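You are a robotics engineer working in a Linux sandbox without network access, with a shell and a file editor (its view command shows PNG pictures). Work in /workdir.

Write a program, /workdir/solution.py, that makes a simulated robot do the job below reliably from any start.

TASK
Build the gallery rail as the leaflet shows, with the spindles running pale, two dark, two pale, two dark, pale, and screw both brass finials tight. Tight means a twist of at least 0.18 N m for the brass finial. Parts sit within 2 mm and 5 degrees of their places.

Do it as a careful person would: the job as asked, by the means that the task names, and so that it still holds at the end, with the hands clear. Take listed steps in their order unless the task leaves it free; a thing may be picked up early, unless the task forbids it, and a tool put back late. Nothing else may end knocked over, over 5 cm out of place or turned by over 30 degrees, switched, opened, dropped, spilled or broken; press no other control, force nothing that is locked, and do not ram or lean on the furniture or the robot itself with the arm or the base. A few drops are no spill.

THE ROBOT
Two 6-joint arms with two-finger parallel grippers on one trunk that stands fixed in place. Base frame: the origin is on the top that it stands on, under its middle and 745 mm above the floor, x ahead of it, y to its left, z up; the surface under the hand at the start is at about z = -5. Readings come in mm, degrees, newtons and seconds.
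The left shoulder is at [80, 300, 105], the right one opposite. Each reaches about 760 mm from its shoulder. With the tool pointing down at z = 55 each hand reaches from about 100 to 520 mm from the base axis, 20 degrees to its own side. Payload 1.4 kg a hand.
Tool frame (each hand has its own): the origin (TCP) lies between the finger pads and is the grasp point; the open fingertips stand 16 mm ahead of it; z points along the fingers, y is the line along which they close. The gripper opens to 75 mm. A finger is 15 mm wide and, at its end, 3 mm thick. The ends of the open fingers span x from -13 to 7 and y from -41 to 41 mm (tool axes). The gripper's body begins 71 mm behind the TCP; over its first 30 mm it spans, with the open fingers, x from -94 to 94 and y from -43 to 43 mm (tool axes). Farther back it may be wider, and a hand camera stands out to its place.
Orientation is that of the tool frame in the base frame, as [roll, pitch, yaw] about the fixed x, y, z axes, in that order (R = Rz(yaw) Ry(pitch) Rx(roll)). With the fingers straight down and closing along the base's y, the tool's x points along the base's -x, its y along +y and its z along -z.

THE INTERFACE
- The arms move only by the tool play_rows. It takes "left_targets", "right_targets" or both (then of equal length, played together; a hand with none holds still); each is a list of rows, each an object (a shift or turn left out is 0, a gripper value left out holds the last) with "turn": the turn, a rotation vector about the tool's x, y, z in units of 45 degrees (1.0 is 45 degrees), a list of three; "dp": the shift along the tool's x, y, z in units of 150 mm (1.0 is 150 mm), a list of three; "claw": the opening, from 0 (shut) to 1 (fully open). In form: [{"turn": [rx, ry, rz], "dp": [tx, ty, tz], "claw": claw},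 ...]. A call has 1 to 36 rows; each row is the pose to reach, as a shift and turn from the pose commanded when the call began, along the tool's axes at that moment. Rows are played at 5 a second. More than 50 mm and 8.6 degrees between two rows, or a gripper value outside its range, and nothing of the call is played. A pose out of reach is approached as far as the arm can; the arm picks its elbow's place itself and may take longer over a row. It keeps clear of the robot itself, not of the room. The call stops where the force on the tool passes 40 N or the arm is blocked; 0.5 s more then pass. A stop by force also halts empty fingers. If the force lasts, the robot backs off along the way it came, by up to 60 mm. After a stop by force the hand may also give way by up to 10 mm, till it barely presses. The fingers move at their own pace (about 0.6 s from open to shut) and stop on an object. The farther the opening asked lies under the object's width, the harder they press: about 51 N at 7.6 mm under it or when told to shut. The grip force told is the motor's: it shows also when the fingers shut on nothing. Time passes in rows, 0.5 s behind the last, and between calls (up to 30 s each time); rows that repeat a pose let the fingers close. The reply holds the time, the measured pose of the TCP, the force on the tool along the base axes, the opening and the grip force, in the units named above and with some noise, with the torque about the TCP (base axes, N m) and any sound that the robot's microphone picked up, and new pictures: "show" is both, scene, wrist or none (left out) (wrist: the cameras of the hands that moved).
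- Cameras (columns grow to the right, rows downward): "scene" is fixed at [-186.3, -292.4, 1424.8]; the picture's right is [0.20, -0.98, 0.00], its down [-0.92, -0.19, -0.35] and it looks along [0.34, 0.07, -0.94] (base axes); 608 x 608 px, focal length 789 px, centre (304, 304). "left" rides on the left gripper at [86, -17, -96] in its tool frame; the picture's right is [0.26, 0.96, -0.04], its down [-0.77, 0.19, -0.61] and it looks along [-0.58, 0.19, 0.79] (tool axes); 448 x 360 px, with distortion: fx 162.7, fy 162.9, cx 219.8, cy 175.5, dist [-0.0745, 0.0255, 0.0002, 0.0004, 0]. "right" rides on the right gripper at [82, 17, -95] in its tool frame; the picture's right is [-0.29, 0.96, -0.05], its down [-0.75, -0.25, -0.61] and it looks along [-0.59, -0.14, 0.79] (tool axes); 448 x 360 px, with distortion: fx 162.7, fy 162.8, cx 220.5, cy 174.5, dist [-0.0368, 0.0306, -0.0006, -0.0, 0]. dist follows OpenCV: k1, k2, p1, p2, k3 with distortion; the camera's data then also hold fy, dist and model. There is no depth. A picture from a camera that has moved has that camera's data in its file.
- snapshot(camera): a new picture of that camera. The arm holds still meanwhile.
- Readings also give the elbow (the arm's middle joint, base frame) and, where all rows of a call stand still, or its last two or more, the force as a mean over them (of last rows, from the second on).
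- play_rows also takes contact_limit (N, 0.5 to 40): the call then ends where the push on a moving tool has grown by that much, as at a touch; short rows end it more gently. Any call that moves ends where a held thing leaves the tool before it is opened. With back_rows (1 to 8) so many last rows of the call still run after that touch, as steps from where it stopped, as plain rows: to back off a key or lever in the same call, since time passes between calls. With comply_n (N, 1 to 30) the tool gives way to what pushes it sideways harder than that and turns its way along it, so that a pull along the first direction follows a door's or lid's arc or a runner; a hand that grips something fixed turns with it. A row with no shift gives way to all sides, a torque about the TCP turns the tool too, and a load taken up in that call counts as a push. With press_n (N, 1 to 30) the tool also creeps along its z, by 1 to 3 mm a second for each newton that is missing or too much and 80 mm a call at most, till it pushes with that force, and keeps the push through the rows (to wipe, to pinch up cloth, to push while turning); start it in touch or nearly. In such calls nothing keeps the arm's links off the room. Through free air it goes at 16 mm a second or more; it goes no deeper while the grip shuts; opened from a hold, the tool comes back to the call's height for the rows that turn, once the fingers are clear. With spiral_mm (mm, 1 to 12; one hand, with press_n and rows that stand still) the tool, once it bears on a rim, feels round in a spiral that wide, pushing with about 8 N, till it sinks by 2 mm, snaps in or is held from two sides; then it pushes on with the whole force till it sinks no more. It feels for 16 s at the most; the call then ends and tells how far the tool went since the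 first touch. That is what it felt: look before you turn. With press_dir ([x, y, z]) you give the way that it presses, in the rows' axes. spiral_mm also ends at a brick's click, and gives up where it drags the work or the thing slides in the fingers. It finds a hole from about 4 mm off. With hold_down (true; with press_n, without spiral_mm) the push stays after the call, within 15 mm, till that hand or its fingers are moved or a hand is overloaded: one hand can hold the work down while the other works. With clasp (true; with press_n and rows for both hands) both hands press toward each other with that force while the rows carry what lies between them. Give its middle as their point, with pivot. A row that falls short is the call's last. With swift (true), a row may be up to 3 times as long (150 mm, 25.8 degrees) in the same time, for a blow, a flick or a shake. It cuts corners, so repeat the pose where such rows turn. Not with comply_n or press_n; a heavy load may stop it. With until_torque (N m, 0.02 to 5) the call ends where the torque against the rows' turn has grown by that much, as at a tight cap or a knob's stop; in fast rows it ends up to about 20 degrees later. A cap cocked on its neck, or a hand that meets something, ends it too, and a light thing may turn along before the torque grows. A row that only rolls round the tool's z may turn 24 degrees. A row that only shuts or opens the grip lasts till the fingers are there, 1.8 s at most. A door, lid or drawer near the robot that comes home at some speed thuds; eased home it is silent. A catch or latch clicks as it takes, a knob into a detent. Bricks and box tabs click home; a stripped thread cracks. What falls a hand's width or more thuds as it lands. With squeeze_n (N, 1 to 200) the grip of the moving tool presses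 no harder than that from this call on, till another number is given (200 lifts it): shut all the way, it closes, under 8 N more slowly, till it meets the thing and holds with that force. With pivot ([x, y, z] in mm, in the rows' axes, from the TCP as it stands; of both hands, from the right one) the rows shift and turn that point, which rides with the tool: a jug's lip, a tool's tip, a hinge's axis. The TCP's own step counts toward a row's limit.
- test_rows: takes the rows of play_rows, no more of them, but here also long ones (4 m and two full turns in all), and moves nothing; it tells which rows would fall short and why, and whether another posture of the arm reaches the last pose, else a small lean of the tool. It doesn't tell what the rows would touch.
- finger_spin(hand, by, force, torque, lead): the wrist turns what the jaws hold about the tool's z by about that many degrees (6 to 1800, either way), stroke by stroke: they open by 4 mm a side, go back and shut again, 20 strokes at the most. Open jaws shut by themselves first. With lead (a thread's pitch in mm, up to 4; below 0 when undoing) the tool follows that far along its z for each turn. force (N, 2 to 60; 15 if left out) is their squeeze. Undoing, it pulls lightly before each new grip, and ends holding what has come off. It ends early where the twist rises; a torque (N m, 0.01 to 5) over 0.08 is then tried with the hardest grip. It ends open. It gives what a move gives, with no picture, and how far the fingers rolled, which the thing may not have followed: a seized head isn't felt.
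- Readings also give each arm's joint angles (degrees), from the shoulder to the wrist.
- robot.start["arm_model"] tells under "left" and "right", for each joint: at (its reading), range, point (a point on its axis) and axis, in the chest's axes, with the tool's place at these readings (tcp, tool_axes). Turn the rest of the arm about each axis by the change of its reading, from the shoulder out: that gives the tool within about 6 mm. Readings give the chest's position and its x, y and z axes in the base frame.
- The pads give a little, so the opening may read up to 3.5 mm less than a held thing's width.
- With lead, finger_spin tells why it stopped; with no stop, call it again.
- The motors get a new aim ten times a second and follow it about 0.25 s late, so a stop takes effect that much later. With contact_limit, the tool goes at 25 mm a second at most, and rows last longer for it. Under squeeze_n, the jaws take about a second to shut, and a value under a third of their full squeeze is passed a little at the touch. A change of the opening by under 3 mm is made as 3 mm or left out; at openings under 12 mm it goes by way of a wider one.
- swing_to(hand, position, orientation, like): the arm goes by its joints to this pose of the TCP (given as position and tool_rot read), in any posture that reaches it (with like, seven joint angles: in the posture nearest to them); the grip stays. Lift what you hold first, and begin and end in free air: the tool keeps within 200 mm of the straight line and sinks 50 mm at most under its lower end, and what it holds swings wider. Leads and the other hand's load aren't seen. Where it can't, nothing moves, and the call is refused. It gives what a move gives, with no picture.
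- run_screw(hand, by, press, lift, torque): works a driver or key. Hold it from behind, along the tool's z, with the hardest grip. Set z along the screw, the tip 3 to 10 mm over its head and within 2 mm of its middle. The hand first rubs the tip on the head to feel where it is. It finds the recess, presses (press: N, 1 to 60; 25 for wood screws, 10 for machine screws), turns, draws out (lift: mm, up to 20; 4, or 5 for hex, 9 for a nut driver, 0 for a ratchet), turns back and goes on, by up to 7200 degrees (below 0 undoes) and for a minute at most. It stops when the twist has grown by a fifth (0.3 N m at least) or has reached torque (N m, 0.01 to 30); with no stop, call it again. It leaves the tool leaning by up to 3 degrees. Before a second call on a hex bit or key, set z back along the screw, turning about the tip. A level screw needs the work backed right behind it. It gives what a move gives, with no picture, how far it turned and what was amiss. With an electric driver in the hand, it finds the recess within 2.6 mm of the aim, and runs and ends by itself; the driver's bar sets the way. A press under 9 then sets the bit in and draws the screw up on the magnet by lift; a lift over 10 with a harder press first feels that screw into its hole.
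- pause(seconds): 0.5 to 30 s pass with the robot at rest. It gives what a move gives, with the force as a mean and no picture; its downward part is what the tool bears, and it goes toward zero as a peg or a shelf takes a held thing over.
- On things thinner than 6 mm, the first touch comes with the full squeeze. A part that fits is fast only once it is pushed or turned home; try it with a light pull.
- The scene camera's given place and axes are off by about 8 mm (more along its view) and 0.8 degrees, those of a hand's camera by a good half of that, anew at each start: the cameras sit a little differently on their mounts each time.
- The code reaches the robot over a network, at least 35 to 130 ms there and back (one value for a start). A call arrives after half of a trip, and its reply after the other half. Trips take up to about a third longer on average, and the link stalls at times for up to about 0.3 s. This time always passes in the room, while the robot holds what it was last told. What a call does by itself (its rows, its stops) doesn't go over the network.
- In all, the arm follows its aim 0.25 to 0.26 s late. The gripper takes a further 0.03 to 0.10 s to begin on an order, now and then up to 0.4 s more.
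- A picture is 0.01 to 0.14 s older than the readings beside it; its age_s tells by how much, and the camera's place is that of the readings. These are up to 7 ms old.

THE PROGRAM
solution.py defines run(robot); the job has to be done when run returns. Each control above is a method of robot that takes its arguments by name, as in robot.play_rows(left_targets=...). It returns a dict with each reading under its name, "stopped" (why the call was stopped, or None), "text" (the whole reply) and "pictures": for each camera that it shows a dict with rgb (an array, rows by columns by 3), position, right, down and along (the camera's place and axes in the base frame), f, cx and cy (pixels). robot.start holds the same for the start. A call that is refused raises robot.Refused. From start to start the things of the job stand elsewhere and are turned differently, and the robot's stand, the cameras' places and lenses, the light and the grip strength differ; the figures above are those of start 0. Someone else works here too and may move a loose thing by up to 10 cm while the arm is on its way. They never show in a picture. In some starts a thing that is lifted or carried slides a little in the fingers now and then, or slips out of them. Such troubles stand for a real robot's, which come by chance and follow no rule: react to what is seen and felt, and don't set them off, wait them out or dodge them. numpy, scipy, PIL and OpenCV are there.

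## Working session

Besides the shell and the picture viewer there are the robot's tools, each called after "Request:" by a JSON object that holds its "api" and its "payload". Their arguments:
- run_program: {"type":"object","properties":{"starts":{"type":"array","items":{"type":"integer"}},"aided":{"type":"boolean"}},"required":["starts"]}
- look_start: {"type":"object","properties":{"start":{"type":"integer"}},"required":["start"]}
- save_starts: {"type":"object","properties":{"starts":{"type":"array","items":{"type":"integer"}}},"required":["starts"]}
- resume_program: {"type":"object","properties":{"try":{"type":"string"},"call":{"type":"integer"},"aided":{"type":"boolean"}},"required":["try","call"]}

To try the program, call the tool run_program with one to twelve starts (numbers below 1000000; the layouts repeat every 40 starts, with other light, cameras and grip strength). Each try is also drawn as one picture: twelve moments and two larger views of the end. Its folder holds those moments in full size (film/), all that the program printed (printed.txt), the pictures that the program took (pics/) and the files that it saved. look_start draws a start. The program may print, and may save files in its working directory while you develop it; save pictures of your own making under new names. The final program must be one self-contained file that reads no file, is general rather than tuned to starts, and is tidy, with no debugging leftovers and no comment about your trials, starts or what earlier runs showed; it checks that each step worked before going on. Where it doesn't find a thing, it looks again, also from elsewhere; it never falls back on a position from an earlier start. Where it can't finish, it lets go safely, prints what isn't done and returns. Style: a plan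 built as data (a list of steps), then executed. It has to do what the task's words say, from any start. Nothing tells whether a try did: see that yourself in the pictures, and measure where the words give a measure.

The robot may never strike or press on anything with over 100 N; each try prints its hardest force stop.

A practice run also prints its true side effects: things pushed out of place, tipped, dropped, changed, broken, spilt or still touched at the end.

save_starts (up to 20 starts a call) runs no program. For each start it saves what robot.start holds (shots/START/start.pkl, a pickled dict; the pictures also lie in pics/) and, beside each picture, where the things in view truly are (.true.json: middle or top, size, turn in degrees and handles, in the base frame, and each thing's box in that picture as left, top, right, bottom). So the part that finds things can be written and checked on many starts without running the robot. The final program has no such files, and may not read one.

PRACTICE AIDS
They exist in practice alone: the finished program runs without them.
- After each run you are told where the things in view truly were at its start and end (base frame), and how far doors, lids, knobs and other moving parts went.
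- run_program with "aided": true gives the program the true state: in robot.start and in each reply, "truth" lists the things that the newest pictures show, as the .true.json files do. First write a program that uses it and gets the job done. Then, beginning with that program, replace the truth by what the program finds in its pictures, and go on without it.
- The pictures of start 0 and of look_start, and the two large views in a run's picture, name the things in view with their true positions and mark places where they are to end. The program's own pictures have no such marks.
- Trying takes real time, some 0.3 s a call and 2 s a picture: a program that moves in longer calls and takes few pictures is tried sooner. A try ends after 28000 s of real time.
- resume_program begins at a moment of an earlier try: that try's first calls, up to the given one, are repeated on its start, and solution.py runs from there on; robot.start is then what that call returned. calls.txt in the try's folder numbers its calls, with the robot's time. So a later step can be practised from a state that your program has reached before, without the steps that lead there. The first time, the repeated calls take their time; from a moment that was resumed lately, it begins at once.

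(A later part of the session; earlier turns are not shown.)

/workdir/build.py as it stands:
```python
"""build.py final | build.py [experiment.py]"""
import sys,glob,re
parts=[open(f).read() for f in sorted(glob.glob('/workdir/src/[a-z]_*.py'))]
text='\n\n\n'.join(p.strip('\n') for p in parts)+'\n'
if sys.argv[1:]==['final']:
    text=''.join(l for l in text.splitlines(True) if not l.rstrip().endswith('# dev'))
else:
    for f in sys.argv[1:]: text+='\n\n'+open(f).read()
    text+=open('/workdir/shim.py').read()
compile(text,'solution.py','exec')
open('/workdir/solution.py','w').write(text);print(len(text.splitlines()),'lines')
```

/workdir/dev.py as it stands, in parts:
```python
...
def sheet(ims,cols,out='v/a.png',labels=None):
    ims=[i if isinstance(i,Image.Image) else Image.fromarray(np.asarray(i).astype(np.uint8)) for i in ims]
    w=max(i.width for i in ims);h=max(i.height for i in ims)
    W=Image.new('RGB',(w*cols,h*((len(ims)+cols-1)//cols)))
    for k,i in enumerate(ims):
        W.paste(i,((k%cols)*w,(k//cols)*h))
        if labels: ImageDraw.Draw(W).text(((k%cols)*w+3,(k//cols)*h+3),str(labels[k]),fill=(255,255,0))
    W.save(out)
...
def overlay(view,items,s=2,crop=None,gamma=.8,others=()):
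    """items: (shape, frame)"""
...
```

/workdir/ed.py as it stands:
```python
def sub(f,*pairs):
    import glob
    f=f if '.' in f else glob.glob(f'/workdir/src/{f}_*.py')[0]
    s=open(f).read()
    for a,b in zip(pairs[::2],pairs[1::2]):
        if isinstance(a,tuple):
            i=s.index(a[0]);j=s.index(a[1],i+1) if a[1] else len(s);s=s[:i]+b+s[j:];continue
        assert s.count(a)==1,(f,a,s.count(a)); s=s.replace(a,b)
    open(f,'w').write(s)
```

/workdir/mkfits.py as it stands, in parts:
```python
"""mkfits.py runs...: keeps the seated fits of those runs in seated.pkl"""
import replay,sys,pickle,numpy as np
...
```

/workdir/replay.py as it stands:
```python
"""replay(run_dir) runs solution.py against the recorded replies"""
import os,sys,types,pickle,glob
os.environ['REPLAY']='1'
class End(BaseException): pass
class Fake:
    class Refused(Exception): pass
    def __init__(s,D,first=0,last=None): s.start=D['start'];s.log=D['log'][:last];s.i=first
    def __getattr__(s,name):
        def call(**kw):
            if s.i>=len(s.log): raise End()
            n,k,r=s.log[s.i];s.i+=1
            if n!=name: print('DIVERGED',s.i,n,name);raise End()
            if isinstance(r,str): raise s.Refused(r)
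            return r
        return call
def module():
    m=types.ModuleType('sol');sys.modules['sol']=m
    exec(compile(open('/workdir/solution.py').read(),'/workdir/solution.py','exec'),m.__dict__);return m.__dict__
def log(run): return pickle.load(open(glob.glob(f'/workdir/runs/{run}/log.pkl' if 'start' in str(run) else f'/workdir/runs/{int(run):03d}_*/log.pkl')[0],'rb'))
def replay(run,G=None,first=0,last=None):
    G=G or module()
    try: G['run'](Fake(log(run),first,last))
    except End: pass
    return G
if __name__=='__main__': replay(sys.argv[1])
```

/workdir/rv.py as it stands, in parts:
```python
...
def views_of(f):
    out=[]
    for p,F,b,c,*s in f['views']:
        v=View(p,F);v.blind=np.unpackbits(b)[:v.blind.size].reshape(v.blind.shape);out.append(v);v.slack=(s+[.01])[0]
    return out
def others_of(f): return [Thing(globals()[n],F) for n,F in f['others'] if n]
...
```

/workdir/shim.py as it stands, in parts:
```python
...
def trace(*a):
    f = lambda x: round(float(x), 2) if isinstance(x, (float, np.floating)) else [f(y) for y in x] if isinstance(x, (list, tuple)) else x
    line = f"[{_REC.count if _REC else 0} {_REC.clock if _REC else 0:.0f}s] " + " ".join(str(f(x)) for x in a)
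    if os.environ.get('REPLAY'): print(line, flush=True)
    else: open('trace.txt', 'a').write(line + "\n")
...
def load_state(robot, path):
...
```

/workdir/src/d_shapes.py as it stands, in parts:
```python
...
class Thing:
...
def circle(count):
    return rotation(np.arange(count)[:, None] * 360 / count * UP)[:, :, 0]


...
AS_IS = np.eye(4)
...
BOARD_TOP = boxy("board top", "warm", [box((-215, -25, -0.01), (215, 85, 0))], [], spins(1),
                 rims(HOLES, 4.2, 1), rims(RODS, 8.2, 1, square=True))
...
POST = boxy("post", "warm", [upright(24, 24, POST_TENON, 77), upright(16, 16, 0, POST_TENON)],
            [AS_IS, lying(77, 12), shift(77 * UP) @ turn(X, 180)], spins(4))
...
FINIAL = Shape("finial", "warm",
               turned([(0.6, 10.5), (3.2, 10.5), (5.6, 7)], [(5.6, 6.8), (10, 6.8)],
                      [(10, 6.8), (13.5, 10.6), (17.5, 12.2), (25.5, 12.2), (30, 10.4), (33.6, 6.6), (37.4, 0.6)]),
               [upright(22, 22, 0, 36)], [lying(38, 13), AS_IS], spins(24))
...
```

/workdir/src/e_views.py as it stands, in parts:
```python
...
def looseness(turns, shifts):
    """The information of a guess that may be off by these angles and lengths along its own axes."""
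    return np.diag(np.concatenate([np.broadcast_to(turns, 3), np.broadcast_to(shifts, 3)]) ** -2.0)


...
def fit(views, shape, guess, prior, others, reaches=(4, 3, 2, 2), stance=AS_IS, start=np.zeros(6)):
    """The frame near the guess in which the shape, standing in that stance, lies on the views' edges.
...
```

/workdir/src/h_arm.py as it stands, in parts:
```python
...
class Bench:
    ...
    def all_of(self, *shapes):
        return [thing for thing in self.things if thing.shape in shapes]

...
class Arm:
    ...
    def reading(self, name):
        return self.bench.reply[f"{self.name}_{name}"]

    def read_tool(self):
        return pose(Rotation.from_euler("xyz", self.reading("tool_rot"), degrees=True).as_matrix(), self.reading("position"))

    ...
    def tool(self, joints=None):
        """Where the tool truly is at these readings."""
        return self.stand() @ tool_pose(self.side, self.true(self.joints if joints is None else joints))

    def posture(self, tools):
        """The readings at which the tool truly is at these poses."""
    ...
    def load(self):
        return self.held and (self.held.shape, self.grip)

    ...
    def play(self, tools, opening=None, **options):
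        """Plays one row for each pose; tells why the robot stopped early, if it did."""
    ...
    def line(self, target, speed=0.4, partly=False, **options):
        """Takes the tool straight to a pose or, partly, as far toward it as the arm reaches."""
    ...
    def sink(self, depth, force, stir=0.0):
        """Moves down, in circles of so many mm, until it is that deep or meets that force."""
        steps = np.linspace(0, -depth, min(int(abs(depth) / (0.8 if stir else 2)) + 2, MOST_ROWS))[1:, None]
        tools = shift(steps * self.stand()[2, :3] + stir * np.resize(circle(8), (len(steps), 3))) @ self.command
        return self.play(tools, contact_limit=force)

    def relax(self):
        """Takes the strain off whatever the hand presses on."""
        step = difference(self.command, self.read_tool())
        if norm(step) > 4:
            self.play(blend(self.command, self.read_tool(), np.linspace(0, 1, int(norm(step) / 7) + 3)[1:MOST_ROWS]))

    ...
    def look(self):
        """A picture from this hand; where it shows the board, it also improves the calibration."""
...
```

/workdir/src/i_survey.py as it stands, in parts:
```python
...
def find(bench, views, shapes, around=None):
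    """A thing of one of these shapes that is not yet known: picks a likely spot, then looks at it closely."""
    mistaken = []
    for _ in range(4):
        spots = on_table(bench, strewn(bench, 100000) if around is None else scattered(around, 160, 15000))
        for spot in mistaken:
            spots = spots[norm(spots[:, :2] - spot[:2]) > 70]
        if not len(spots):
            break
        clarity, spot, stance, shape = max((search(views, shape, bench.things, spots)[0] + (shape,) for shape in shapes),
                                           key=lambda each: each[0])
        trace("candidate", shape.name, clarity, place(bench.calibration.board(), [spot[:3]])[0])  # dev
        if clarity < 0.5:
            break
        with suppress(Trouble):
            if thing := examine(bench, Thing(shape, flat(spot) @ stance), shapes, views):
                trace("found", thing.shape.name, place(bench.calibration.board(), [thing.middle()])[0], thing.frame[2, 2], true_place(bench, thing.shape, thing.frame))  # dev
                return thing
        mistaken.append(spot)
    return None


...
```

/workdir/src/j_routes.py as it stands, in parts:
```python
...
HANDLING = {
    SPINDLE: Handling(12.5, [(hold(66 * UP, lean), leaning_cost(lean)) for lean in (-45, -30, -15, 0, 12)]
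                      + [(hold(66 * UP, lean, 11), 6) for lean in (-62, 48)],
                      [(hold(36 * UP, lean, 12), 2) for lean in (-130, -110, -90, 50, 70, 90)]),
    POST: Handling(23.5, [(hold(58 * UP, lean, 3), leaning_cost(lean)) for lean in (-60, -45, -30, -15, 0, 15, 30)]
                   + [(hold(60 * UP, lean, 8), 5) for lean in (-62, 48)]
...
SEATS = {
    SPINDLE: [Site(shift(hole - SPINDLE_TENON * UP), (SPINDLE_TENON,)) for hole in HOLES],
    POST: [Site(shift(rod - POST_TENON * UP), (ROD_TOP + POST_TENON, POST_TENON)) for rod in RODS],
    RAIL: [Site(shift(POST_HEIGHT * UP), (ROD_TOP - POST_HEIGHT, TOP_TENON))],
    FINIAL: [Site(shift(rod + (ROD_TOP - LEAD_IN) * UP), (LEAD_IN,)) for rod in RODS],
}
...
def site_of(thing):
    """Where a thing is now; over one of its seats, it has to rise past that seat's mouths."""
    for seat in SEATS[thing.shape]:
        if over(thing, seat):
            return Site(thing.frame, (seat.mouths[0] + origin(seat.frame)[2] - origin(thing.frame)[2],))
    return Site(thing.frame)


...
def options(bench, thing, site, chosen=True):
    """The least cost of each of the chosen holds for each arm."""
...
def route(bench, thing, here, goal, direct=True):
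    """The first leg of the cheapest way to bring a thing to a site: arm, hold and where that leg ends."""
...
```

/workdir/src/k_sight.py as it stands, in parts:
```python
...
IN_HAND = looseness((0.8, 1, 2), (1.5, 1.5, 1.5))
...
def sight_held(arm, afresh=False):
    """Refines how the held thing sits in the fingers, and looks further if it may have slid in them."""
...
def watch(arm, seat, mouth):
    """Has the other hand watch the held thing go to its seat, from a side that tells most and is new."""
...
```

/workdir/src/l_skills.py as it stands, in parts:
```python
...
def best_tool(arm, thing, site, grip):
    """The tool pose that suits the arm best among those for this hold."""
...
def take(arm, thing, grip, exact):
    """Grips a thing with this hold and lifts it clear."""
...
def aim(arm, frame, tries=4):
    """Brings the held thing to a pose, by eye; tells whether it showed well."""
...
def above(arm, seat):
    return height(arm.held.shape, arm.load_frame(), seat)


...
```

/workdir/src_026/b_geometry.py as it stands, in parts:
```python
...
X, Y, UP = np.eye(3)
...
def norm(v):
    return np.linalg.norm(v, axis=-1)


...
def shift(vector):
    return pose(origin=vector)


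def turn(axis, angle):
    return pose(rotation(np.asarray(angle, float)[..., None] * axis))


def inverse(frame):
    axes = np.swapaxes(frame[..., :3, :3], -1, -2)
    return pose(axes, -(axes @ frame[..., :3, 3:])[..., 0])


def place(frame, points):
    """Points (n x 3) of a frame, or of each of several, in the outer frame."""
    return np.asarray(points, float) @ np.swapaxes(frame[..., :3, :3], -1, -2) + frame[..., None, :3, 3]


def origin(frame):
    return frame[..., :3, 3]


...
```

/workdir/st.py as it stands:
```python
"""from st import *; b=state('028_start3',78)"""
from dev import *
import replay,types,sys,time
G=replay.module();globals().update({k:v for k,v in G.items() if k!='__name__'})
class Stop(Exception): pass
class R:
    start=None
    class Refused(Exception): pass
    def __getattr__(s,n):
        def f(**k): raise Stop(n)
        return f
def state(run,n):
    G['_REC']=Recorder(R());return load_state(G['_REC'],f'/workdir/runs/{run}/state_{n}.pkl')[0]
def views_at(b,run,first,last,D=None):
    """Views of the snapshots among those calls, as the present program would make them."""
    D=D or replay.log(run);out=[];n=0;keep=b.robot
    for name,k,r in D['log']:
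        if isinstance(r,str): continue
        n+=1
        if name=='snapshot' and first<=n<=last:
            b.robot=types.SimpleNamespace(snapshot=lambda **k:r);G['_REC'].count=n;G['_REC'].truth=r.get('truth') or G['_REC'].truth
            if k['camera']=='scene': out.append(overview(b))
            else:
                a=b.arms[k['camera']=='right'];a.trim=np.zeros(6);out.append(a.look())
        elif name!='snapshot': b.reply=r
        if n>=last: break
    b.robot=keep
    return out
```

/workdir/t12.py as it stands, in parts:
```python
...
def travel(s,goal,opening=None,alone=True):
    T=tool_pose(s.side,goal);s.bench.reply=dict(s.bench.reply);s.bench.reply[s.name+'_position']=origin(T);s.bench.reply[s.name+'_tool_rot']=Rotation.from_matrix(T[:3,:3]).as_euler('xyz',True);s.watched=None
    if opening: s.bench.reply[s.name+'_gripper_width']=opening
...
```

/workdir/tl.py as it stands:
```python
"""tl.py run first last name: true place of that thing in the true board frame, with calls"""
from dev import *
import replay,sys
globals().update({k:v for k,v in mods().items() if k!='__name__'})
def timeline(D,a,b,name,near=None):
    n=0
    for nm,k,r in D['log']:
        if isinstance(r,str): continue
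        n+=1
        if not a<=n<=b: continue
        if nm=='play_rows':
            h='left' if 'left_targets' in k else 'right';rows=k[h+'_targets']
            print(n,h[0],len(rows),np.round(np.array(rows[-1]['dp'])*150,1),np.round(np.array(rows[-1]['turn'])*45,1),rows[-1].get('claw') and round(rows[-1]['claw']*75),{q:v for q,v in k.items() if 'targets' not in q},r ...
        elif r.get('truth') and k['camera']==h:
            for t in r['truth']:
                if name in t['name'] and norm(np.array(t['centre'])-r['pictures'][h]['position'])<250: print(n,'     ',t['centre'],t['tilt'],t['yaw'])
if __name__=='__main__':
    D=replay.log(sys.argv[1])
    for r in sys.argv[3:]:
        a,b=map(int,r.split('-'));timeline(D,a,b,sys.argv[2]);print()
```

```bash
cd /workdir && ./tr 029_start21 0 2000 'posts|TRIAL|undone|turned|route|gripped|Error|REPLY|aim|in hand' 220; python tl.py 029_start21 finial 1-60 | tail -42
```

```text
377 route finial 3.65 right 0 direct
385 gripped 24.9 [-0.05 -0.26 -0.1 -0.4 0.0 -0.0] T[3.9 -6.2 1.2]90
390 in hand [0, 1] 34 0.52 [0.02 -0.5 -3.4 2.0 2.4 -2.6] T[5.4 1.3 -2.5]3
390 posts [[325.0, 229.0, 45.0], [245.0, -122.0, 45.0]]
393 in hand [0, 1] 27 0.57 [0. 0. 0. 0. 0. 0.] T[6.4 0.1 -8.6]4
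393 aim [1.64 -1.15 2.2] [-3.9 -5.2 0.0]
396 in hand [0, 1] 29 0.6 [0. 0. 0. 0. 0. 0.] T[5.6 1.9 -4.2]5
396 aim [-0.55 4.6 -6.13] [3.4 3.6 0.2]
399 in hand [0, 1] 27 0.47 [0.14 1.0 -0.6 -0.5 -0.5 -1.4] T[3.9 -0.1 -5.5]2
399 aim [2.18 -0.82 -5.9] [0.1 -1.6 -0.0]
404 TRIAL 0 0 0 hover [[323.0, 229.0, 124.0], 2, -136.0] pressed [[323.0, 230.0, 124.0], 2, -136.0] pulled [[323.0, 228.0, 127.0], 3, -136.0] 4.2 None [-0.4, 0.3, -1.7]
407 undone [[322.0, 228.0, 124.0], 5, -122.0] 25.2
410 undone [[322.0, 227.0, 135.0], 5, -107.0] 25.2
413 in hand [0, 1] 29 0.5 [0.14 1.17 0.9 -0.6 0.6 -0.8] T[5.9 0.4 -5.5]2
413 aim [0.56 3.54 -2.9] [-1.2 -0.0 -0.5]
416 in hand [0, 1] 28 0.48 [0.06 1.8 1.3 -0.4 0.3 -0.5] T[6.2 2.2 -4.7]1
416 aim [-0.02 -0.3 -3.77] [-0.8 -0.8 0.1]
421 turned [[325.0, 229.0, 123.0], 0, -155.0]
423 TRIAL 0 0 20 hover [[326.0, 228.0, 127.0], 1, -136.0] pressed [[325.0, 229.0, 123.0], 0, -137.0] pulled [[325.0, 229.0, 123.0], 0, -156.0] 2.3 None [2.6, 1.2, -4.2]
426 undone [[325.0, 229.0, 123.0], 0, -132.0] 25.2
429 undone [[317.0, 228.0, 124.0], 2, -108.0] 25.2
432 undone [[252.0, 231.0, 114.0], 14, -79.0] 25.2
9 r 3 [  7.7   1.2 -26.8] [-0.  -0.2 -0.1] None {} [165.8, -97.2, 40.3] 24.9 
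10 r 18 [  38.7 -349.9 -120. ] [ 55.7 -62.5 101. ] None {} [324.4, 216.7, 137.2] 24.9 
11 l 9 [ 164.9 -272.7   26.1] [ 20.6  44.5 -18.4] 75 {} [347.2, 294.2, 145.0] 75.0 
13       [318.0, 225.0, 137.0] 3 -132.0
14 r 3 [10.5 -3.3  9.7] [ 0.1 -0.1  3.9] None {} [333.2, 219.1, 130.0] 24.9 
15       [324.0, 228.0, 129.0] 4 -134.0
17 r 4 [5.  0.1 2.2] [-0.1 -5.8 -1.1] None {} [334.5, 219.3, 124.3] 24.9 
18       [329.0, 227.0, 125.0] 5 -134.0
20 r 3 [-4.9  2.6 -2.6] [0.1 5.5 1.3] None {} [330.6, 220.2, 124.8] 25.2 
21       [323.0, 229.0, 124.0] 2 -136.0
23       [323.0, 229.0, 124.0] 2 -136.0
24 r 6 [ 9.5 -0.7  3.2] [0. 0. 0.] None {'contact_limit': 9} [331.6, 221.4, 124.3] 25.2 
25       [323.0, 230.0, 124.0] 2 -136.0
26 r 11 [-18.9   1.4  -6.3] [0. 0. 0.] None {'contact_limit': 10} [331.2, 219.6, 128.5] 25.2 
27       [323.0, 228.0, 127.0] 3 -136.0
28 r 3 [12.4 -1.2  3.6] [ 0.3  1.1 -0.5] None {} [331.0, 219.3, 126.3] 25.2 
29 r 4 [-9.6 -0.5 -3.6] [-14.2   1.3  -4.5] None {} [331.0, 218.6, 125.7] 25.2 
30       [322.0, 228.0, 124.0] 5 -122.0
31 r 3 [11.7 -0.2  3.9] [0.4 1.6 0.4] None {} [330.9, 218.6, 125.0] 25.2 
32 r 4 [-11.1  -0.2  -4.7] [-14.1   1.   -4.9] None {} [329.7, 217.9, 136.8] 25.2 
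33       [322.0, 227.0, 135.0] 5 -107.0
34 r 16 [ 4.7 -1.   6.2] [27.5 -6.4  9.5] None {} [336.0, 218.9, 127.6] 25.2 
35       [328.0, 227.0, 127.0] 2 -136.0
37 r 1 [-0.3  1.8 -1.3] [-0.1 -0.3 -1.5] None {} [332.1, 220.7, 127.2] 25.2 
38       [326.0, 228.0, 127.0] 1 -136.0
40       [326.0, 228.0, 127.0] 1 -136.0
41 r 7 [11.7 -0.7  3.6] [0. 0. 0.] None {'contact_limit': 9} [332.5, 221.0, 123.2] 25.2 stopped in row
42       [325.0, 229.0, 123.0] 0 -137.0
43 r 6 [2.2 0.5 0.9] [19.3 -1.2  5.3] None {} [331.5, 222.3, 124.4] 25.2 
44       [325.0, 229.0, 123.0] 0 -155.0
45 r 11 [-19.1   0.7  -5.9] [0. 0. 0.] None {'contact_limit': 10} [331.2, 222.2, 125.5] 25.2 
46       [325.0, 229.0, 123.0] 0 -156.0
47 r 4 [14.9  0.5  4. ] [-0.5  1.2 -0.4] None {} [331.6, 222.0, 124.7] 25.2 
48 r 7 [-9.2 -0.8 -3.2] [-24.1   1.5  -7.1] None {} [332.1, 220.6, 124.7] 25.2 
49       [325.0, 229.0, 123.0] 0 -132.0
50 r 3 [ 9.7 -0.9  3.1] [ 0.7  1.2 -0.1] None {} [331.0, 221.1, 123.6] 25.2 
51 r 7 [-10.7  -0.3  -4.7] [-23.9   1.2  -7.6] None {} [326.4, 217.8, 125.8] 25.2 
52       [317.0, 228.0, 124.0] 2 -108.0
53 r 3 [11.   3.9  0.6] [-0.3  1.7  0.9] None {} [325.7, 217.7, 125.1] 25.2 
54 r 7 [-12.2  -1.5  -8. ] [-23.7   1.7  -8.3] None {} [269.4, 220.5, 120.5] 25.2 
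55       [252.0, 231.0, 114.0] 14 -79.0
```

```bash
cd /workdir && grep -l spiral exp/* runs/*/solution.py runs/*/calls.txt 2>/dev/null | head; grep -h -i -E "spiral|felt|rim" runs/*/printed.txt runs/*/trace.txt 2>/dev/null | grep -v trim | cut -c1-260 | head -12
```

```text
runs/011_start9/solution.py
```

```bash
cd /workdir && grep -n -B3 -A6 spiral runs/011_start9/solution.py | cut -c1-200 | head -40; grep -n -i -E "SPI|press" runs/011_start9/printed.txt runs/011_start9/trace.txt 2>/dev/null | cut -c1-300 | head; grep -l press_n runs/*/solution.py
```

```text
1458-def tru(bench, name, near):
1459-    t = min(truth_of(bench, name), key=lambda t: norm(t[0] - near), default=None)
1460-    return t
1461:def press(arm, force, spiral=None, rows=8):
1462-    brief.other = arm.other.name
1463-    down = arm.tool()[:3, :3].T @ -UP
1464:    kw = dict(spiral_mm=spiral) if spiral else {}
1465-    t0 = arm.bench.reply['clock']
1466-    r = arm.play(AS_IS, np.array([AS_IS] * rows), press_n=force, press_dir=list(down), **kw)
1467-    trace('press', r['clock'] - t0, brief(r))
1468-def run(robot):
1469-    bench = Bench(robot)
1470-    survey(bench)
runs/011_start9/printed.txt:1:CRASH Trouble('the left hand cannot get at the spindle')
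runs/011_start9/trace.txt:27:[46 93s] candidate spindle block 9.91 [358.3  276.92  -7.32]
runs/011_start9/trace.txt:29:[50 101s]    ? spindle block 1 0 1.54 [[81, 0.72], [57, 0.45]] 5.08 0.92
runs/011_start9/trace.txt:30:[50 101s] found spindle block [354.56 274.18   2.86] 1.0
runs/011_start9/trace.txt:79:[66 148s] route spindle 5.01 left 1 direct
runs/011_start9/trace.txt:81:[69 154s] sight spindle 55 0.71 [-2.99  4.57  1.36]
runs/011_start9/trace.txt:83:[71 157s] sight spindle 62 0.63 [-0.28 -2.01  1.27]
runs/011_start9/trace.txt:97:[92 196s] press 19.9 {'stopped': None, 'left_contact_force': [0.4, -4.1, 8.2], 'left_mean force': [-0.33, -3.26, 7.15], 'left_torque': [-0.01, 0.06, 0.01], 'left_gripper_width': 12.0, 'the left tool went since the first touch': [-0.3, -1.8, -0.9]}
runs/011_start9/trace.txt:104:[96 200s] state spindle
runs/011_start9/trace.txt:105:[96 200s] route spindle 4.56 left 2 direct
runs/011_start9/solution.py
```

```bash
cd /workdir && cat > exp/cap.py <<'E'
def tru(arm):
    arm.look()
    t = min((t for t in _REC.truth if 'finial' in t['name']), key=lambda t: norm(np.array(t['centre']) - origin(arm.read_tool())))
    return [int(x) for x in np.array(t['centre']) - (245, -122, 123)], t['tilt'], int(t['yaw'])
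def run(robot):
    bench, _ = load_state(robot, '/workdir/runs/028_start21/state_377.pkl')
    site = SEATS[FINIAL][1]
    finial = min(bench.all_of(FINIAL), key=lambda f: (options(bench, f, site_of(f)) + options(bench, f, site)).min())
    arm, grip, _ = route(bench, finial, options(bench, finial, site_of(finial)), site)
    take(arm, finial, grip, True)
    seat = best_tool(arm, finial, site, inverse(arm.grip)) @ arm.grip
    arm.travel(arm.posture(shift(site.rise * UP) @ seat @ inverse(arm.grip)))
    watch(arm, seat, 5); sight_held(arm)
    trace('joints', arm.joints)
    for off, tilt, how in [((3,0),0,'sp'),((0,3),0,'st'),((-3,0),0,'sp'),((0,-3),0,'sp'),((3,0),0,'st'),((-3,0),0,'st'),((0,5),0,'sp'),((0,-4),0,'st'),
                           ((0,0),4,'sp'),((0,0),-4,'sp'),((0,0),7,'sp'),((0,0),-7,'sp'),((0,0),11,'sp'),((0,0),-11,'sp'),((0,0),16,'sp')]:
        s = shift((*off, 0)) @ seat; s = shift(origin(s)) @ turn(X, tilt) @ shift(-origin(s)) @ s
        aim(arm, shift(12 * UP) @ s, 3); a = tru(arm)
        arm.sink(above(arm, seat) + 6, 9); b = tru(arm); t0 = bench.reply['clock']
        if how == 'sp':
            arm.play(np.array([arm.command] * 4), press_n=10, press_dir=list(arm.tool()[:3, :3].T @ -UP), spiral_mm=6); arm.command = arm.read_tool()
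        else:
            arm.play(shift(np.linspace(3, 11, 36)[:, None] * np.resize(circle(9), (36, 3)) * (np.arange(36) < 35)[:, None] - 4 * UP) @ arm.command)
        c = tru(arm); dt = bench.reply['clock'] - t0
        about = lambda ang: shift(origin(seat)) @ turn(UP, ang) @ shift(-origin(seat)) @ arm.tool()
        arm.relax(); z0 = origin(arm.read_tool())[2]
        arm.line(shift(22 * UP) @ arm.tool(), 0.2, partly=True); d = tru(arm); rise = origin(arm.read_tool())[2] - z0
        trace('TRIAL', off, tilt, how, 'hover', a, 'pressed', b, 'sought', c, dt, 'pulled', d, rise, arm.reading('contact_force')[2])
        if d[0][2] < 2:
            for k in range(5):
                arm.relax(); arm.line(shift(18 * UP) @ about(12), 0.5, partly=True); d = tru(arm); trace('   undone', d, arm.opening)
                if d[0][2] > 2: break
            else: return
E
python - <<'E'
from ed import sub
sub('k',"looseness((2, 10 if shape is FINIAL else 4, 2.5), (15","looseness(0.3 if shape is FINIAL else (2, 4, 2.5), (15",
"found = fit(views, shape, tool, IN_HAND + unseen, covers","found = fit(views, shape, tool, (looseness(0.3, 1.5) if shape is FINIAL else IN_HAND) + unseen, covers")
E
python build.py exp/cap.py
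```

```text
2298 lines
```

Request:
{"api": "resume_program", "payload": {"try": "028_start21", "call": 377, "aided": true}}

```text
start 21: the program ran to its end; ended at 623 s after 43 calls; force stops 0; side effects: gallery finial is still touched; picture: runs/030_start21/film.png
truly, at the start (base frame, mm): ash spindle middle [516.0, 380.0, 46.0], turned 106.0 degrees; walnut spindle middle [483.0, 342.0, 46.0], turned 35.0 degrees; walnut spindle middle [416.0, 399.0, 46.0], turned 175.0 degrees; ash spindle middle [450.0, 370.0, 46.0], turned 76.0 degrees; ash spindle middle [549.0, 352.0, 46.0], turned 82.0 degrees; walnut spindle middle [482.0, 409.0, 46.0], turned -68.0 degrees; walnut spindle middle [517.0, 313.0, 46.0], turned 54.0 degrees; ash spindle middle [449.0, 437.0, 46.0], turned 147.0 degrees; gallery post middle [141.0, 3.0, 34.0], turned 160.0 degrees; gallery post middle [175.0, -195.0, 34.0], turned 52.0 degrees; top rail middle [435.0, -19.0, 4.0], turned -92.0 degrees; brass finial middle [144.0, -228.0, 9.0], turned -122.0 degrees; brass finial middle [162.0, -87.0, 9.0], turned -26.0 degrees; post block middle [368.0, -303.0, 8.0], turned 32.0 degrees; spindle block middle [483.0, 375.0, 8.0], turned -130.0 degrees; gallery rail leaflet middle [589.0, 0.0, 128.0], turned -95.0 degrees
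truly, at the end (base frame, mm): ash spindle middle [280.0, 34.0, 50.0], turned -16.0 degrees; walnut spindle middle [298.0, 112.0, 50.0], turned -42.0 degrees; walnut spindle middle [262.0, -44.0, 50.0], turned 49.0 degrees; ash spindle middle [289.0, 73.0, 50.0], turned -7.0 degrees; ash spindle middle [254.0, -83.0, 50.0], turned -24.0 degrees; walnut spindle middle [271.0, -5.0, 50.0], turned -156.0 degrees; walnut spindle middle [307.0, 151.0, 50.0], turned -10.0 degrees; gallery post middle [325.0, 229.0, 45.0], turned -102.0 degrees; gallery post middle [245.0, -122.0, 45.0], turned -14.0 degrees; top rail middle [285.0, 53.0, 92.0], turned -103.0 degrees; brass finial middle [144.0, -228.0, 9.0], turned -122.0 degrees; brass finial middle [245.0, -122.0, 123.0], turned -159.0 degrees; post block middle [368.0, -303.0, 8.0], turned 32.0 degrees; gallery rail leaflet middle [589.0, 0.0, 128.0], turned -95.0 degrees
```

```bash
cd /workdir && ./tr 030_start21 0 2000 'TRIAL|undone|route|gripped|Error|REPLY|joints' 220
```

```text
377 route finial 4.05 right 0 direct
384 gripped 24.9 [-0.08 -0.28 -0.1 0.0 0.1 -1.3] T[4.5 -4.9 1.1]90
389 joints [69.09 -48.6 153.15 14.3 138.5 21.3]
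402 REPLY the right tool went since the first touch: [-0.4, 0.5, -0.6]
405 TRIAL [3, 0] 0 sp hover [[-1, -4, 8], 1, -163] pressed [[0, 0, 0], 0, -162] sought [[0, 0, 0], 0, -166] 17.4 pulled [[0, 0, 0], 0, -166] 1.7 -0.3
408 undone [[0, 0, 0], 0, -159] 24.9
411 undone [[0, 0, 0], 0, -159] 24.9
414 undone [[0, 0, 0], 0, -159] 24.9
417 undone [[0, 0, 0], 0, -159] 24.9
420 undone [[0, 0, 0], 0, -159] 24.4
```

```bash
cd /workdir && python - <<'E'
from ed import sub
sub('exp/cap.py',("    finial = min(","    take("),"""    c = np.array([(options(bench, f, site_of(f)) + options(bench, f, site))[:, 5:7] for f in bench.all_of(FINIAL)])
    i, j, k = np.unravel_index(c.argmin(), c.shape); finial, arm, grip = bench.all_of(FINIAL)[i], bench.arms[j], HANDLING[FINIAL].holds[5 + k]
""")
E
python build.py exp/cap.py
```

```text
2298 lines
```

Request:
{"api": "resume_program", "payload": {"try": "028_start21", "call": 377, "aided": true}}

```text
start 21: the program ran to its end; ended at 565 s after 8 calls; force stops 0; side effects: none; picture: runs/031_start21/film.png
truly, at the start (base frame, mm): ash spindle middle [516.0, 380.0, 46.0], turned 106.0 degrees; walnut spindle middle [483.0, 342.0, 46.0], turned 35.0 degrees; walnut spindle middle [416.0, 399.0, 46.0], turned 175.0 degrees; ash spindle middle [450.0, 370.0, 46.0], turned 76.0 degrees; ash spindle middle [549.0, 352.0, 46.0], turned 82.0 degrees; walnut spindle middle [482.0, 409.0, 46.0], turned -68.0 degrees; walnut spindle middle [517.0, 313.0, 46.0], turned 54.0 degrees; ash spindle middle [449.0, 437.0, 46.0], turned 147.0 degrees; gallery post middle [141.0, 3.0, 34.0], turned 160.0 degrees; gallery post middle [175.0, -195.0, 34.0], turned 52.0 degrees; top rail middle [435.0, -19.0, 4.0],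 turned -92.0 degrees; brass finial middle [144.0, -228.0, 9.0], turned -122.0 degrees; brass finial middle [162.0, -87.0, 9.0], turned -26.0 degrees; post block middle [368.0, -303.0, 8.0], turned 32.0 degrees; spindle block middle [483.0, 375.0, 8.0], turned -130.0 degrees; gallery rail leaflet middle [589.0, 0.0, 128.0], turned -95.0 degrees
truly, at the end (base frame, mm): ash spindle middle [280.0, 34.0, 50.0], turned -16.0 degrees; walnut spindle middle [298.0, 112.0, 50.0], turned -42.0 degrees; ash spindle middle [289.0, 73.0, 50.0], turned -7.0 degrees; walnut spindle middle [271.0, -5.0, 50.0], turned -156.0 degrees; walnut spindle middle [307.0, 151.0, 50.0], turned -10.0 degrees; ash spindle middle [316.0, 190.0, 50.0], turned 8.0 degrees; gallery post middle [325.0, 229.0, 45.0], turned -102.0 degrees; top rail middle [285.0, 53.0, 92.0], turned -103.0 degrees; brass finial middle [144.0, -228.0, 9.0], turned -122.0 degrees; brass finial middle [162.0, -87.0, 9.0], turned -26.0 degrees; post block middle [368.0, -303.0, 8.0], turned 32.0 degrees
CRASH Trouble('the hand met something on its way to the finial')
```

```bash
cd /workdir && ./tr 031_start21 0 2000 'TRIAL|undone|route|gripped|Error|REPLY|joints' 220
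```

```text
383 REPLY left hand out of reach, approached as far as the arm can: row 3 (row 3: the arm would meet the robot's body; short by 4.0 mm and 0.0 degrees)
```

```bash
cd /workdir && cat > t13.py <<'E'
from st import *
b=state('028_start21',377)
for s in SEATS[FINIAL]:
  for f in b.all_of(FINIAL): print((options(b,f,site_of(f))+options(b,f,s))[:,:7].round(1).tolist())
E
python t13.py
```

```text
[[inf, inf, inf, inf, inf, inf, inf], [3.7, inf, inf, inf, inf, inf, inf]]
[[inf, inf, inf, inf, inf, inf, 5.2], [inf, inf, inf, inf, inf, inf, inf]]
[[inf, inf, inf, inf, inf, inf, inf], [4.1, inf, inf, inf, inf, inf, inf]]
[[inf, inf, inf, inf, inf, inf, 5.6], [inf, inf, inf, inf, inf, inf, inf]]
```

```bash
cd /workdir && python - <<'E'
from ed import sub
sub('exp/cap.py',"    take(arm, finial, grip, True)\n","""    for _ in range(4):
        with suppress(Trouble):
            take(arm, finial, grip @ shift(-2 * UP), True); break
""")
E
python build.py exp/cap.py
```

```text
2300 lines
```

Request:
{"api": "resume_program", "payload": {"try": "028_start21", "call": 377, "aided": true}}

```text
start 21: the program ran to its end; ended at 643 s after 71 calls; force stops 1, the hardest at 40 N; side effects: gallery finial is still touched; picture: runs/032_start21/film.png
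truly, at the start (base frame, mm): ash spindle middle [516.0, 380.0, 46.0], turned 106.0 degrees; walnut spindle middle [483.0, 342.0, 46.0], turned 35.0 degrees; walnut spindle middle [416.0, 399.0, 46.0], turned 175.0 degrees; ash spindle middle [450.0, 370.0, 46.0], turned 76.0 degrees; ash spindle middle [549.0, 352.0, 46.0], turned 82.0 degrees; walnut spindle middle [482.0, 409.0, 46.0], turned -68.0 degrees; walnut spindle middle [517.0, 313.0, 46.0], turned 54.0 degrees; ash spindle middle [449.0, 437.0, 46.0], turned 147.0 degrees; gallery post middle [141.0, 3.0, 34.0], turned 160.0 degrees; gallery post middle [175.0, -195.0, 34.0], turned 52.0 degrees; top rail middle [435.0, -19.0, 4.0], turned -92.0 degrees; brass finial middle [144.0, -228.0, 9.0], turned -122.0 degrees; brass finial middle [162.0, -87.0, 9.0], turned -26.0 degrees; post block middle [368.0, -303.0, 8.0], turned 32.0 degrees; spindle block middle [483.0, 375.0, 8.0], turned -130.0 degrees; gallery rail leaflet middle [589.0, 0.0, 128.0], turned -95.0 degrees
truly, at the end (base frame, mm): ash spindle middle [280.0, 34.0, 50.0], turned -16.0 degrees; walnut spindle middle [298.0, 112.0, 50.0], turned -42.0 degrees; walnut spindle middle [262.0, -44.0, 50.0], turned 49.0 degrees; ash spindle middle [289.0, 73.0, 50.0], turned -7.0 degrees; ash spindle middle [254.0, -83.0, 50.0], turned -24.0 degrees; walnut spindle middle [271.0, -5.0, 50.0], turned -156.0 degrees; walnut spindle middle [307.0, 151.0, 50.0], turned -10.0 degrees; ash spindle middle [316.0, 190.0, 50.0], turned 8.0 degrees; gallery post middle [325.0, 229.0, 45.0], turned -102.0 degrees; gallery post middle [245.0, -122.0, 45.0], turned -14.0 degrees; top rail middle [285.0, 53.0, 92.0], turned -103.0 degrees; brass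 finial middle [245.0, -122.0, 123.0], turned 175.0 degrees; brass finial middle [162.0, -87.0, 9.0], turned -26.0 degrees; post block middle [368.0, -303.0, 8.0], turned 32.0 degrees; gallery rail leaflet middle [589.0, 0.0, 128.0], turned -95.0 degrees
```

```bash
cd /workdir && ./tr 032_start21 0 2000 'TRIAL|undone|route|gripped|Error|REPLY|joints' 220
```

```text
386 gripped 24.9 [-0.33 -0.34 -0.0 -1.8 0.9 -3.6] T[4. -9.6 -0.3]90
391 joints [89.5 37.27 71.16 71.3 146.8 -88.1]
404 REPLY the left tool went since the first touch: [16.9, 4.9, -6.7]
404 REPLY stopped in row 4 (left hand): it sank and bears again, or is held from two sides; the commanded pose is now the measured one
407 TRIAL [3, 0] 0 sp hover [[-2, -3, 9], 1, -177] pressed [[-1, -3, 1], 1, -178] sought [[16, 0, -5], 6, -177] 16.9 pulled [[16, 1, 5], 5, -177] 10.1 -2.3
417 REPLY stops so far: 1, the hardest at 40 N
417 REPLY stopped in row 4 (left hand): the force on the tool passed its limit at 40 N (the readings are from after the stop); the commanded pose is now the measured one
419 REPLY stops so far: 1, the hardest at 40 N
420 TRIAL [0, 3] 0 st hover [[2, 0, 7], 13, -175] pressed [[1, -1, 2], 12, -176] sought [[0, 0, 0], 0, 175] 1.5 pulled [[-2, 1, 12], 0, 175] 12.4 -2.7
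421 REPLY stops so far: 1, the hardest at 40 N
424 REPLY stops so far: 1, the hardest at 40 N
427 REPLY stops so far: 1, the hardest at 40 N
431 REPLY stops so far: 1, the hardest at 40 N
433 REPLY the left tool went since the first touch: [-0.6, -0.3, -2.1]
433 REPLY stops so far: 1, the hardest at 40 N
435 REPLY stops so far: 1, the hardest at 40 N
436 TRIAL [-3, 0] 0 sp hover [[-2, 2, 10], 0, 175] pressed [[0, 0, 0], 0, 172] sought [[0, 0, 0], 0, 171] 18.2 pulled [[0, 0, 0], 0, 171] 1.4 3.2
437 REPLY stops so far: 1, the hardest at 40 N
438 REPLY stops so far: 1, the hardest at 40 N
439 undone [[0, 0, 0], 0, 176] 24.6
440 REPLY stops so far: 1, the hardest at 40 N
441 REPLY left hand out of reach, approached as far as the arm can: row 1 (row 1: the arm would meet the other arm; short by 4.0 mm and 2.0 degrees)
441 REPLY stops so far: 1, the hardest at 40 N
442 undone [[0, 0, 0], 0, 175] 24.6
443 REPLY left hand out of reach, approached as far as the arm can: row 1 (row 1: the arm would meet the other arm; short by 4.0 mm and 3.0 degrees)
443 REPLY stops so far: 1, the hardest at 40 N
444 undone [[0, 0, 0], 0, 175] 24.6
445 REPLY left hand out of reach, approached as far as the arm can: row 1 (row 1: the arm would meet the other arm; short by 4.0 mm and 3.0 degrees)
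445 REPLY stops so far: 1, the hardest at 40 N
446 undone [[0, 0, 0], 0, 175] 24.6
447 REPLY left hand out of reach, approached as far as the arm can: row 1 (row 1: the arm would meet the other arm; short by 4.0 mm and 3.0 degrees)
447 REPLY stops so far: 1, the hardest at 40 N
448 undone [[0, 0, 0], 0, 175] 24.6
```

```bash
cd /workdir && cat > rv2.py <<'E'
"""rv2.py run shape scale half calls...: all views of the last fit of that shape at each call"""
from rv import *
A=sys.argv;F=replay.log(A[1])['fits'];ims=[];lab=[]
for c in map(int,A[5:]):
    f=[f for f in F if f['call']==c and f['shape']==A[2]][-1];sh=globals()[f['shape']];P=f['frame']@f['stance']
    for v in views_of(f):
        ims.append(overlay(v,[(sh,P),(BOARD_TOP,AS_IS)],float(A[3]),(place(P,[sh.middle])[0],int(A[4])) if int(A[4]) else None,others=others_of(f)));lab.append(f"{c} {f['matched']} {f['share']:.2f}")
sheet(ims,min(int(1500//ims[0].width),len(ims)),labels=lab)
E
python rv2.py 029_start21 FINIAL 5 60 390 413
```

```text
(no output)
```

View /workdir/v/a.png

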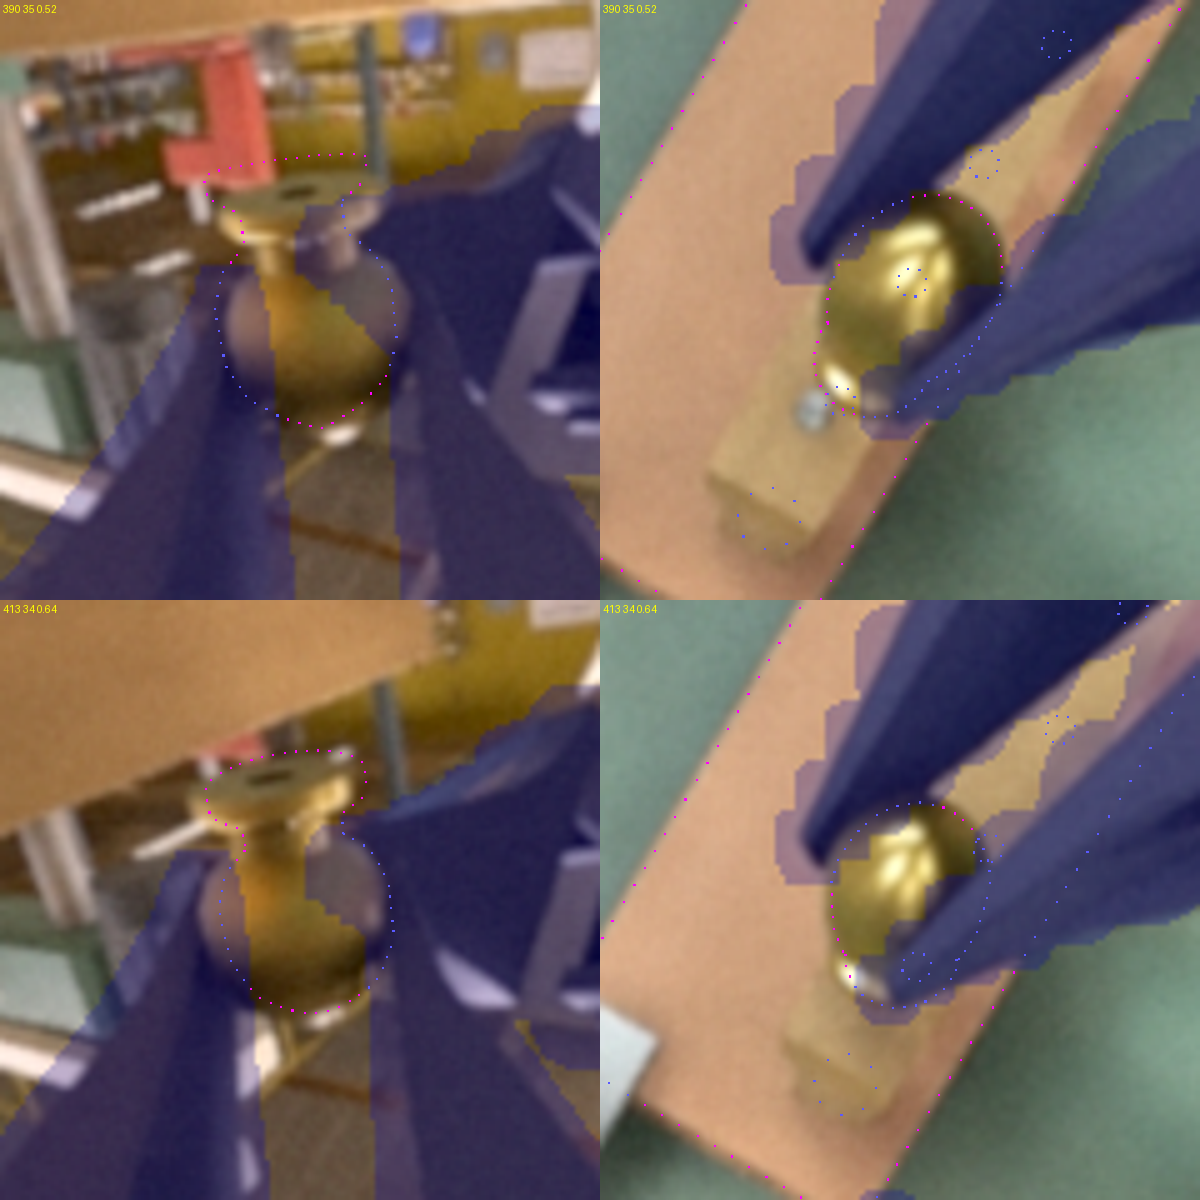

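```bash
cd /workdir && cat > t15.py <<'E'
from rv import *
import pickle,copy
F=pickle.load(open('seated.pkl','rb'))
faces=np.repeat(circle(4),5,0)
P2=copy.copy(POST);P2.marks=(faces*12+np.cross(faces,UP)*np.resize([-8,-4,0,4,8],20)[:,None]+77*UP,np.tile(UP,(20,1)),faces)
for f in F:
    if f['shape']!='POST': continue
    V=views_of(f);seat=shift(-UP)@f['guess'];o=others_of(f);s=f"{f['run'][4:]} {f['call']}"
    for sh in (POST,P2):
        r=[fit(V,sh,shift(d*UP)@seat,looseness(.5,.7),[Thing(t.shape,shift(min(d,0)*UP)@t.frame) for t in o],(3,2,2)) for d in (0,3,6,10,17,-3,-6,-10,-17)]
        s+=f' | {r[0].in_sight} '+' '.join(f'{100*x.share:3.0f}' for x in r)
    print(s)
E
python t15.py; python rv2.py 028_start7 POST 4 60 191 196 242
```

```text
start21 104 | 121  80  80  64  59  51  76  66  64  54 | 131  79  80  53  55  48  78  62  61  56
start21 149 | 116  84  84  68  56  58  72  66  68  57 | 126  85  84  57  53  54  84  65  65  56
start14 115 | 96  80  81  72  66  55  80  69  61  52 | 106  75  75  68  62  49  76  69  55  46
start14 154 | 104  75  78  76  60  55  73  61  60  55 | 119  67  75  74  57  54  72  55  54  49
start7 191 | 124  66  67  74  62  56  64  71  62  52 | 138  65  61  66  56  49  59  53  54  48
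start7 196 | 105  43  40  38  42  42  45  40  38  32 | 110  44  45  42  34  39  42  36  32  32
start7 242 | 130  65  66  68  52  46  65  57  50  50 | 140  66  56  63  54  44  65  53  47  50
start7 271 | 107  75  76  69  62  56  77  58  64  60 | 117  79  75  57  58  52  81  60  59  59
start7 341 | 127  76  76  67  65  56  75  60  58  58 | 137  78  76  65  63  55  75  57  58  51
```

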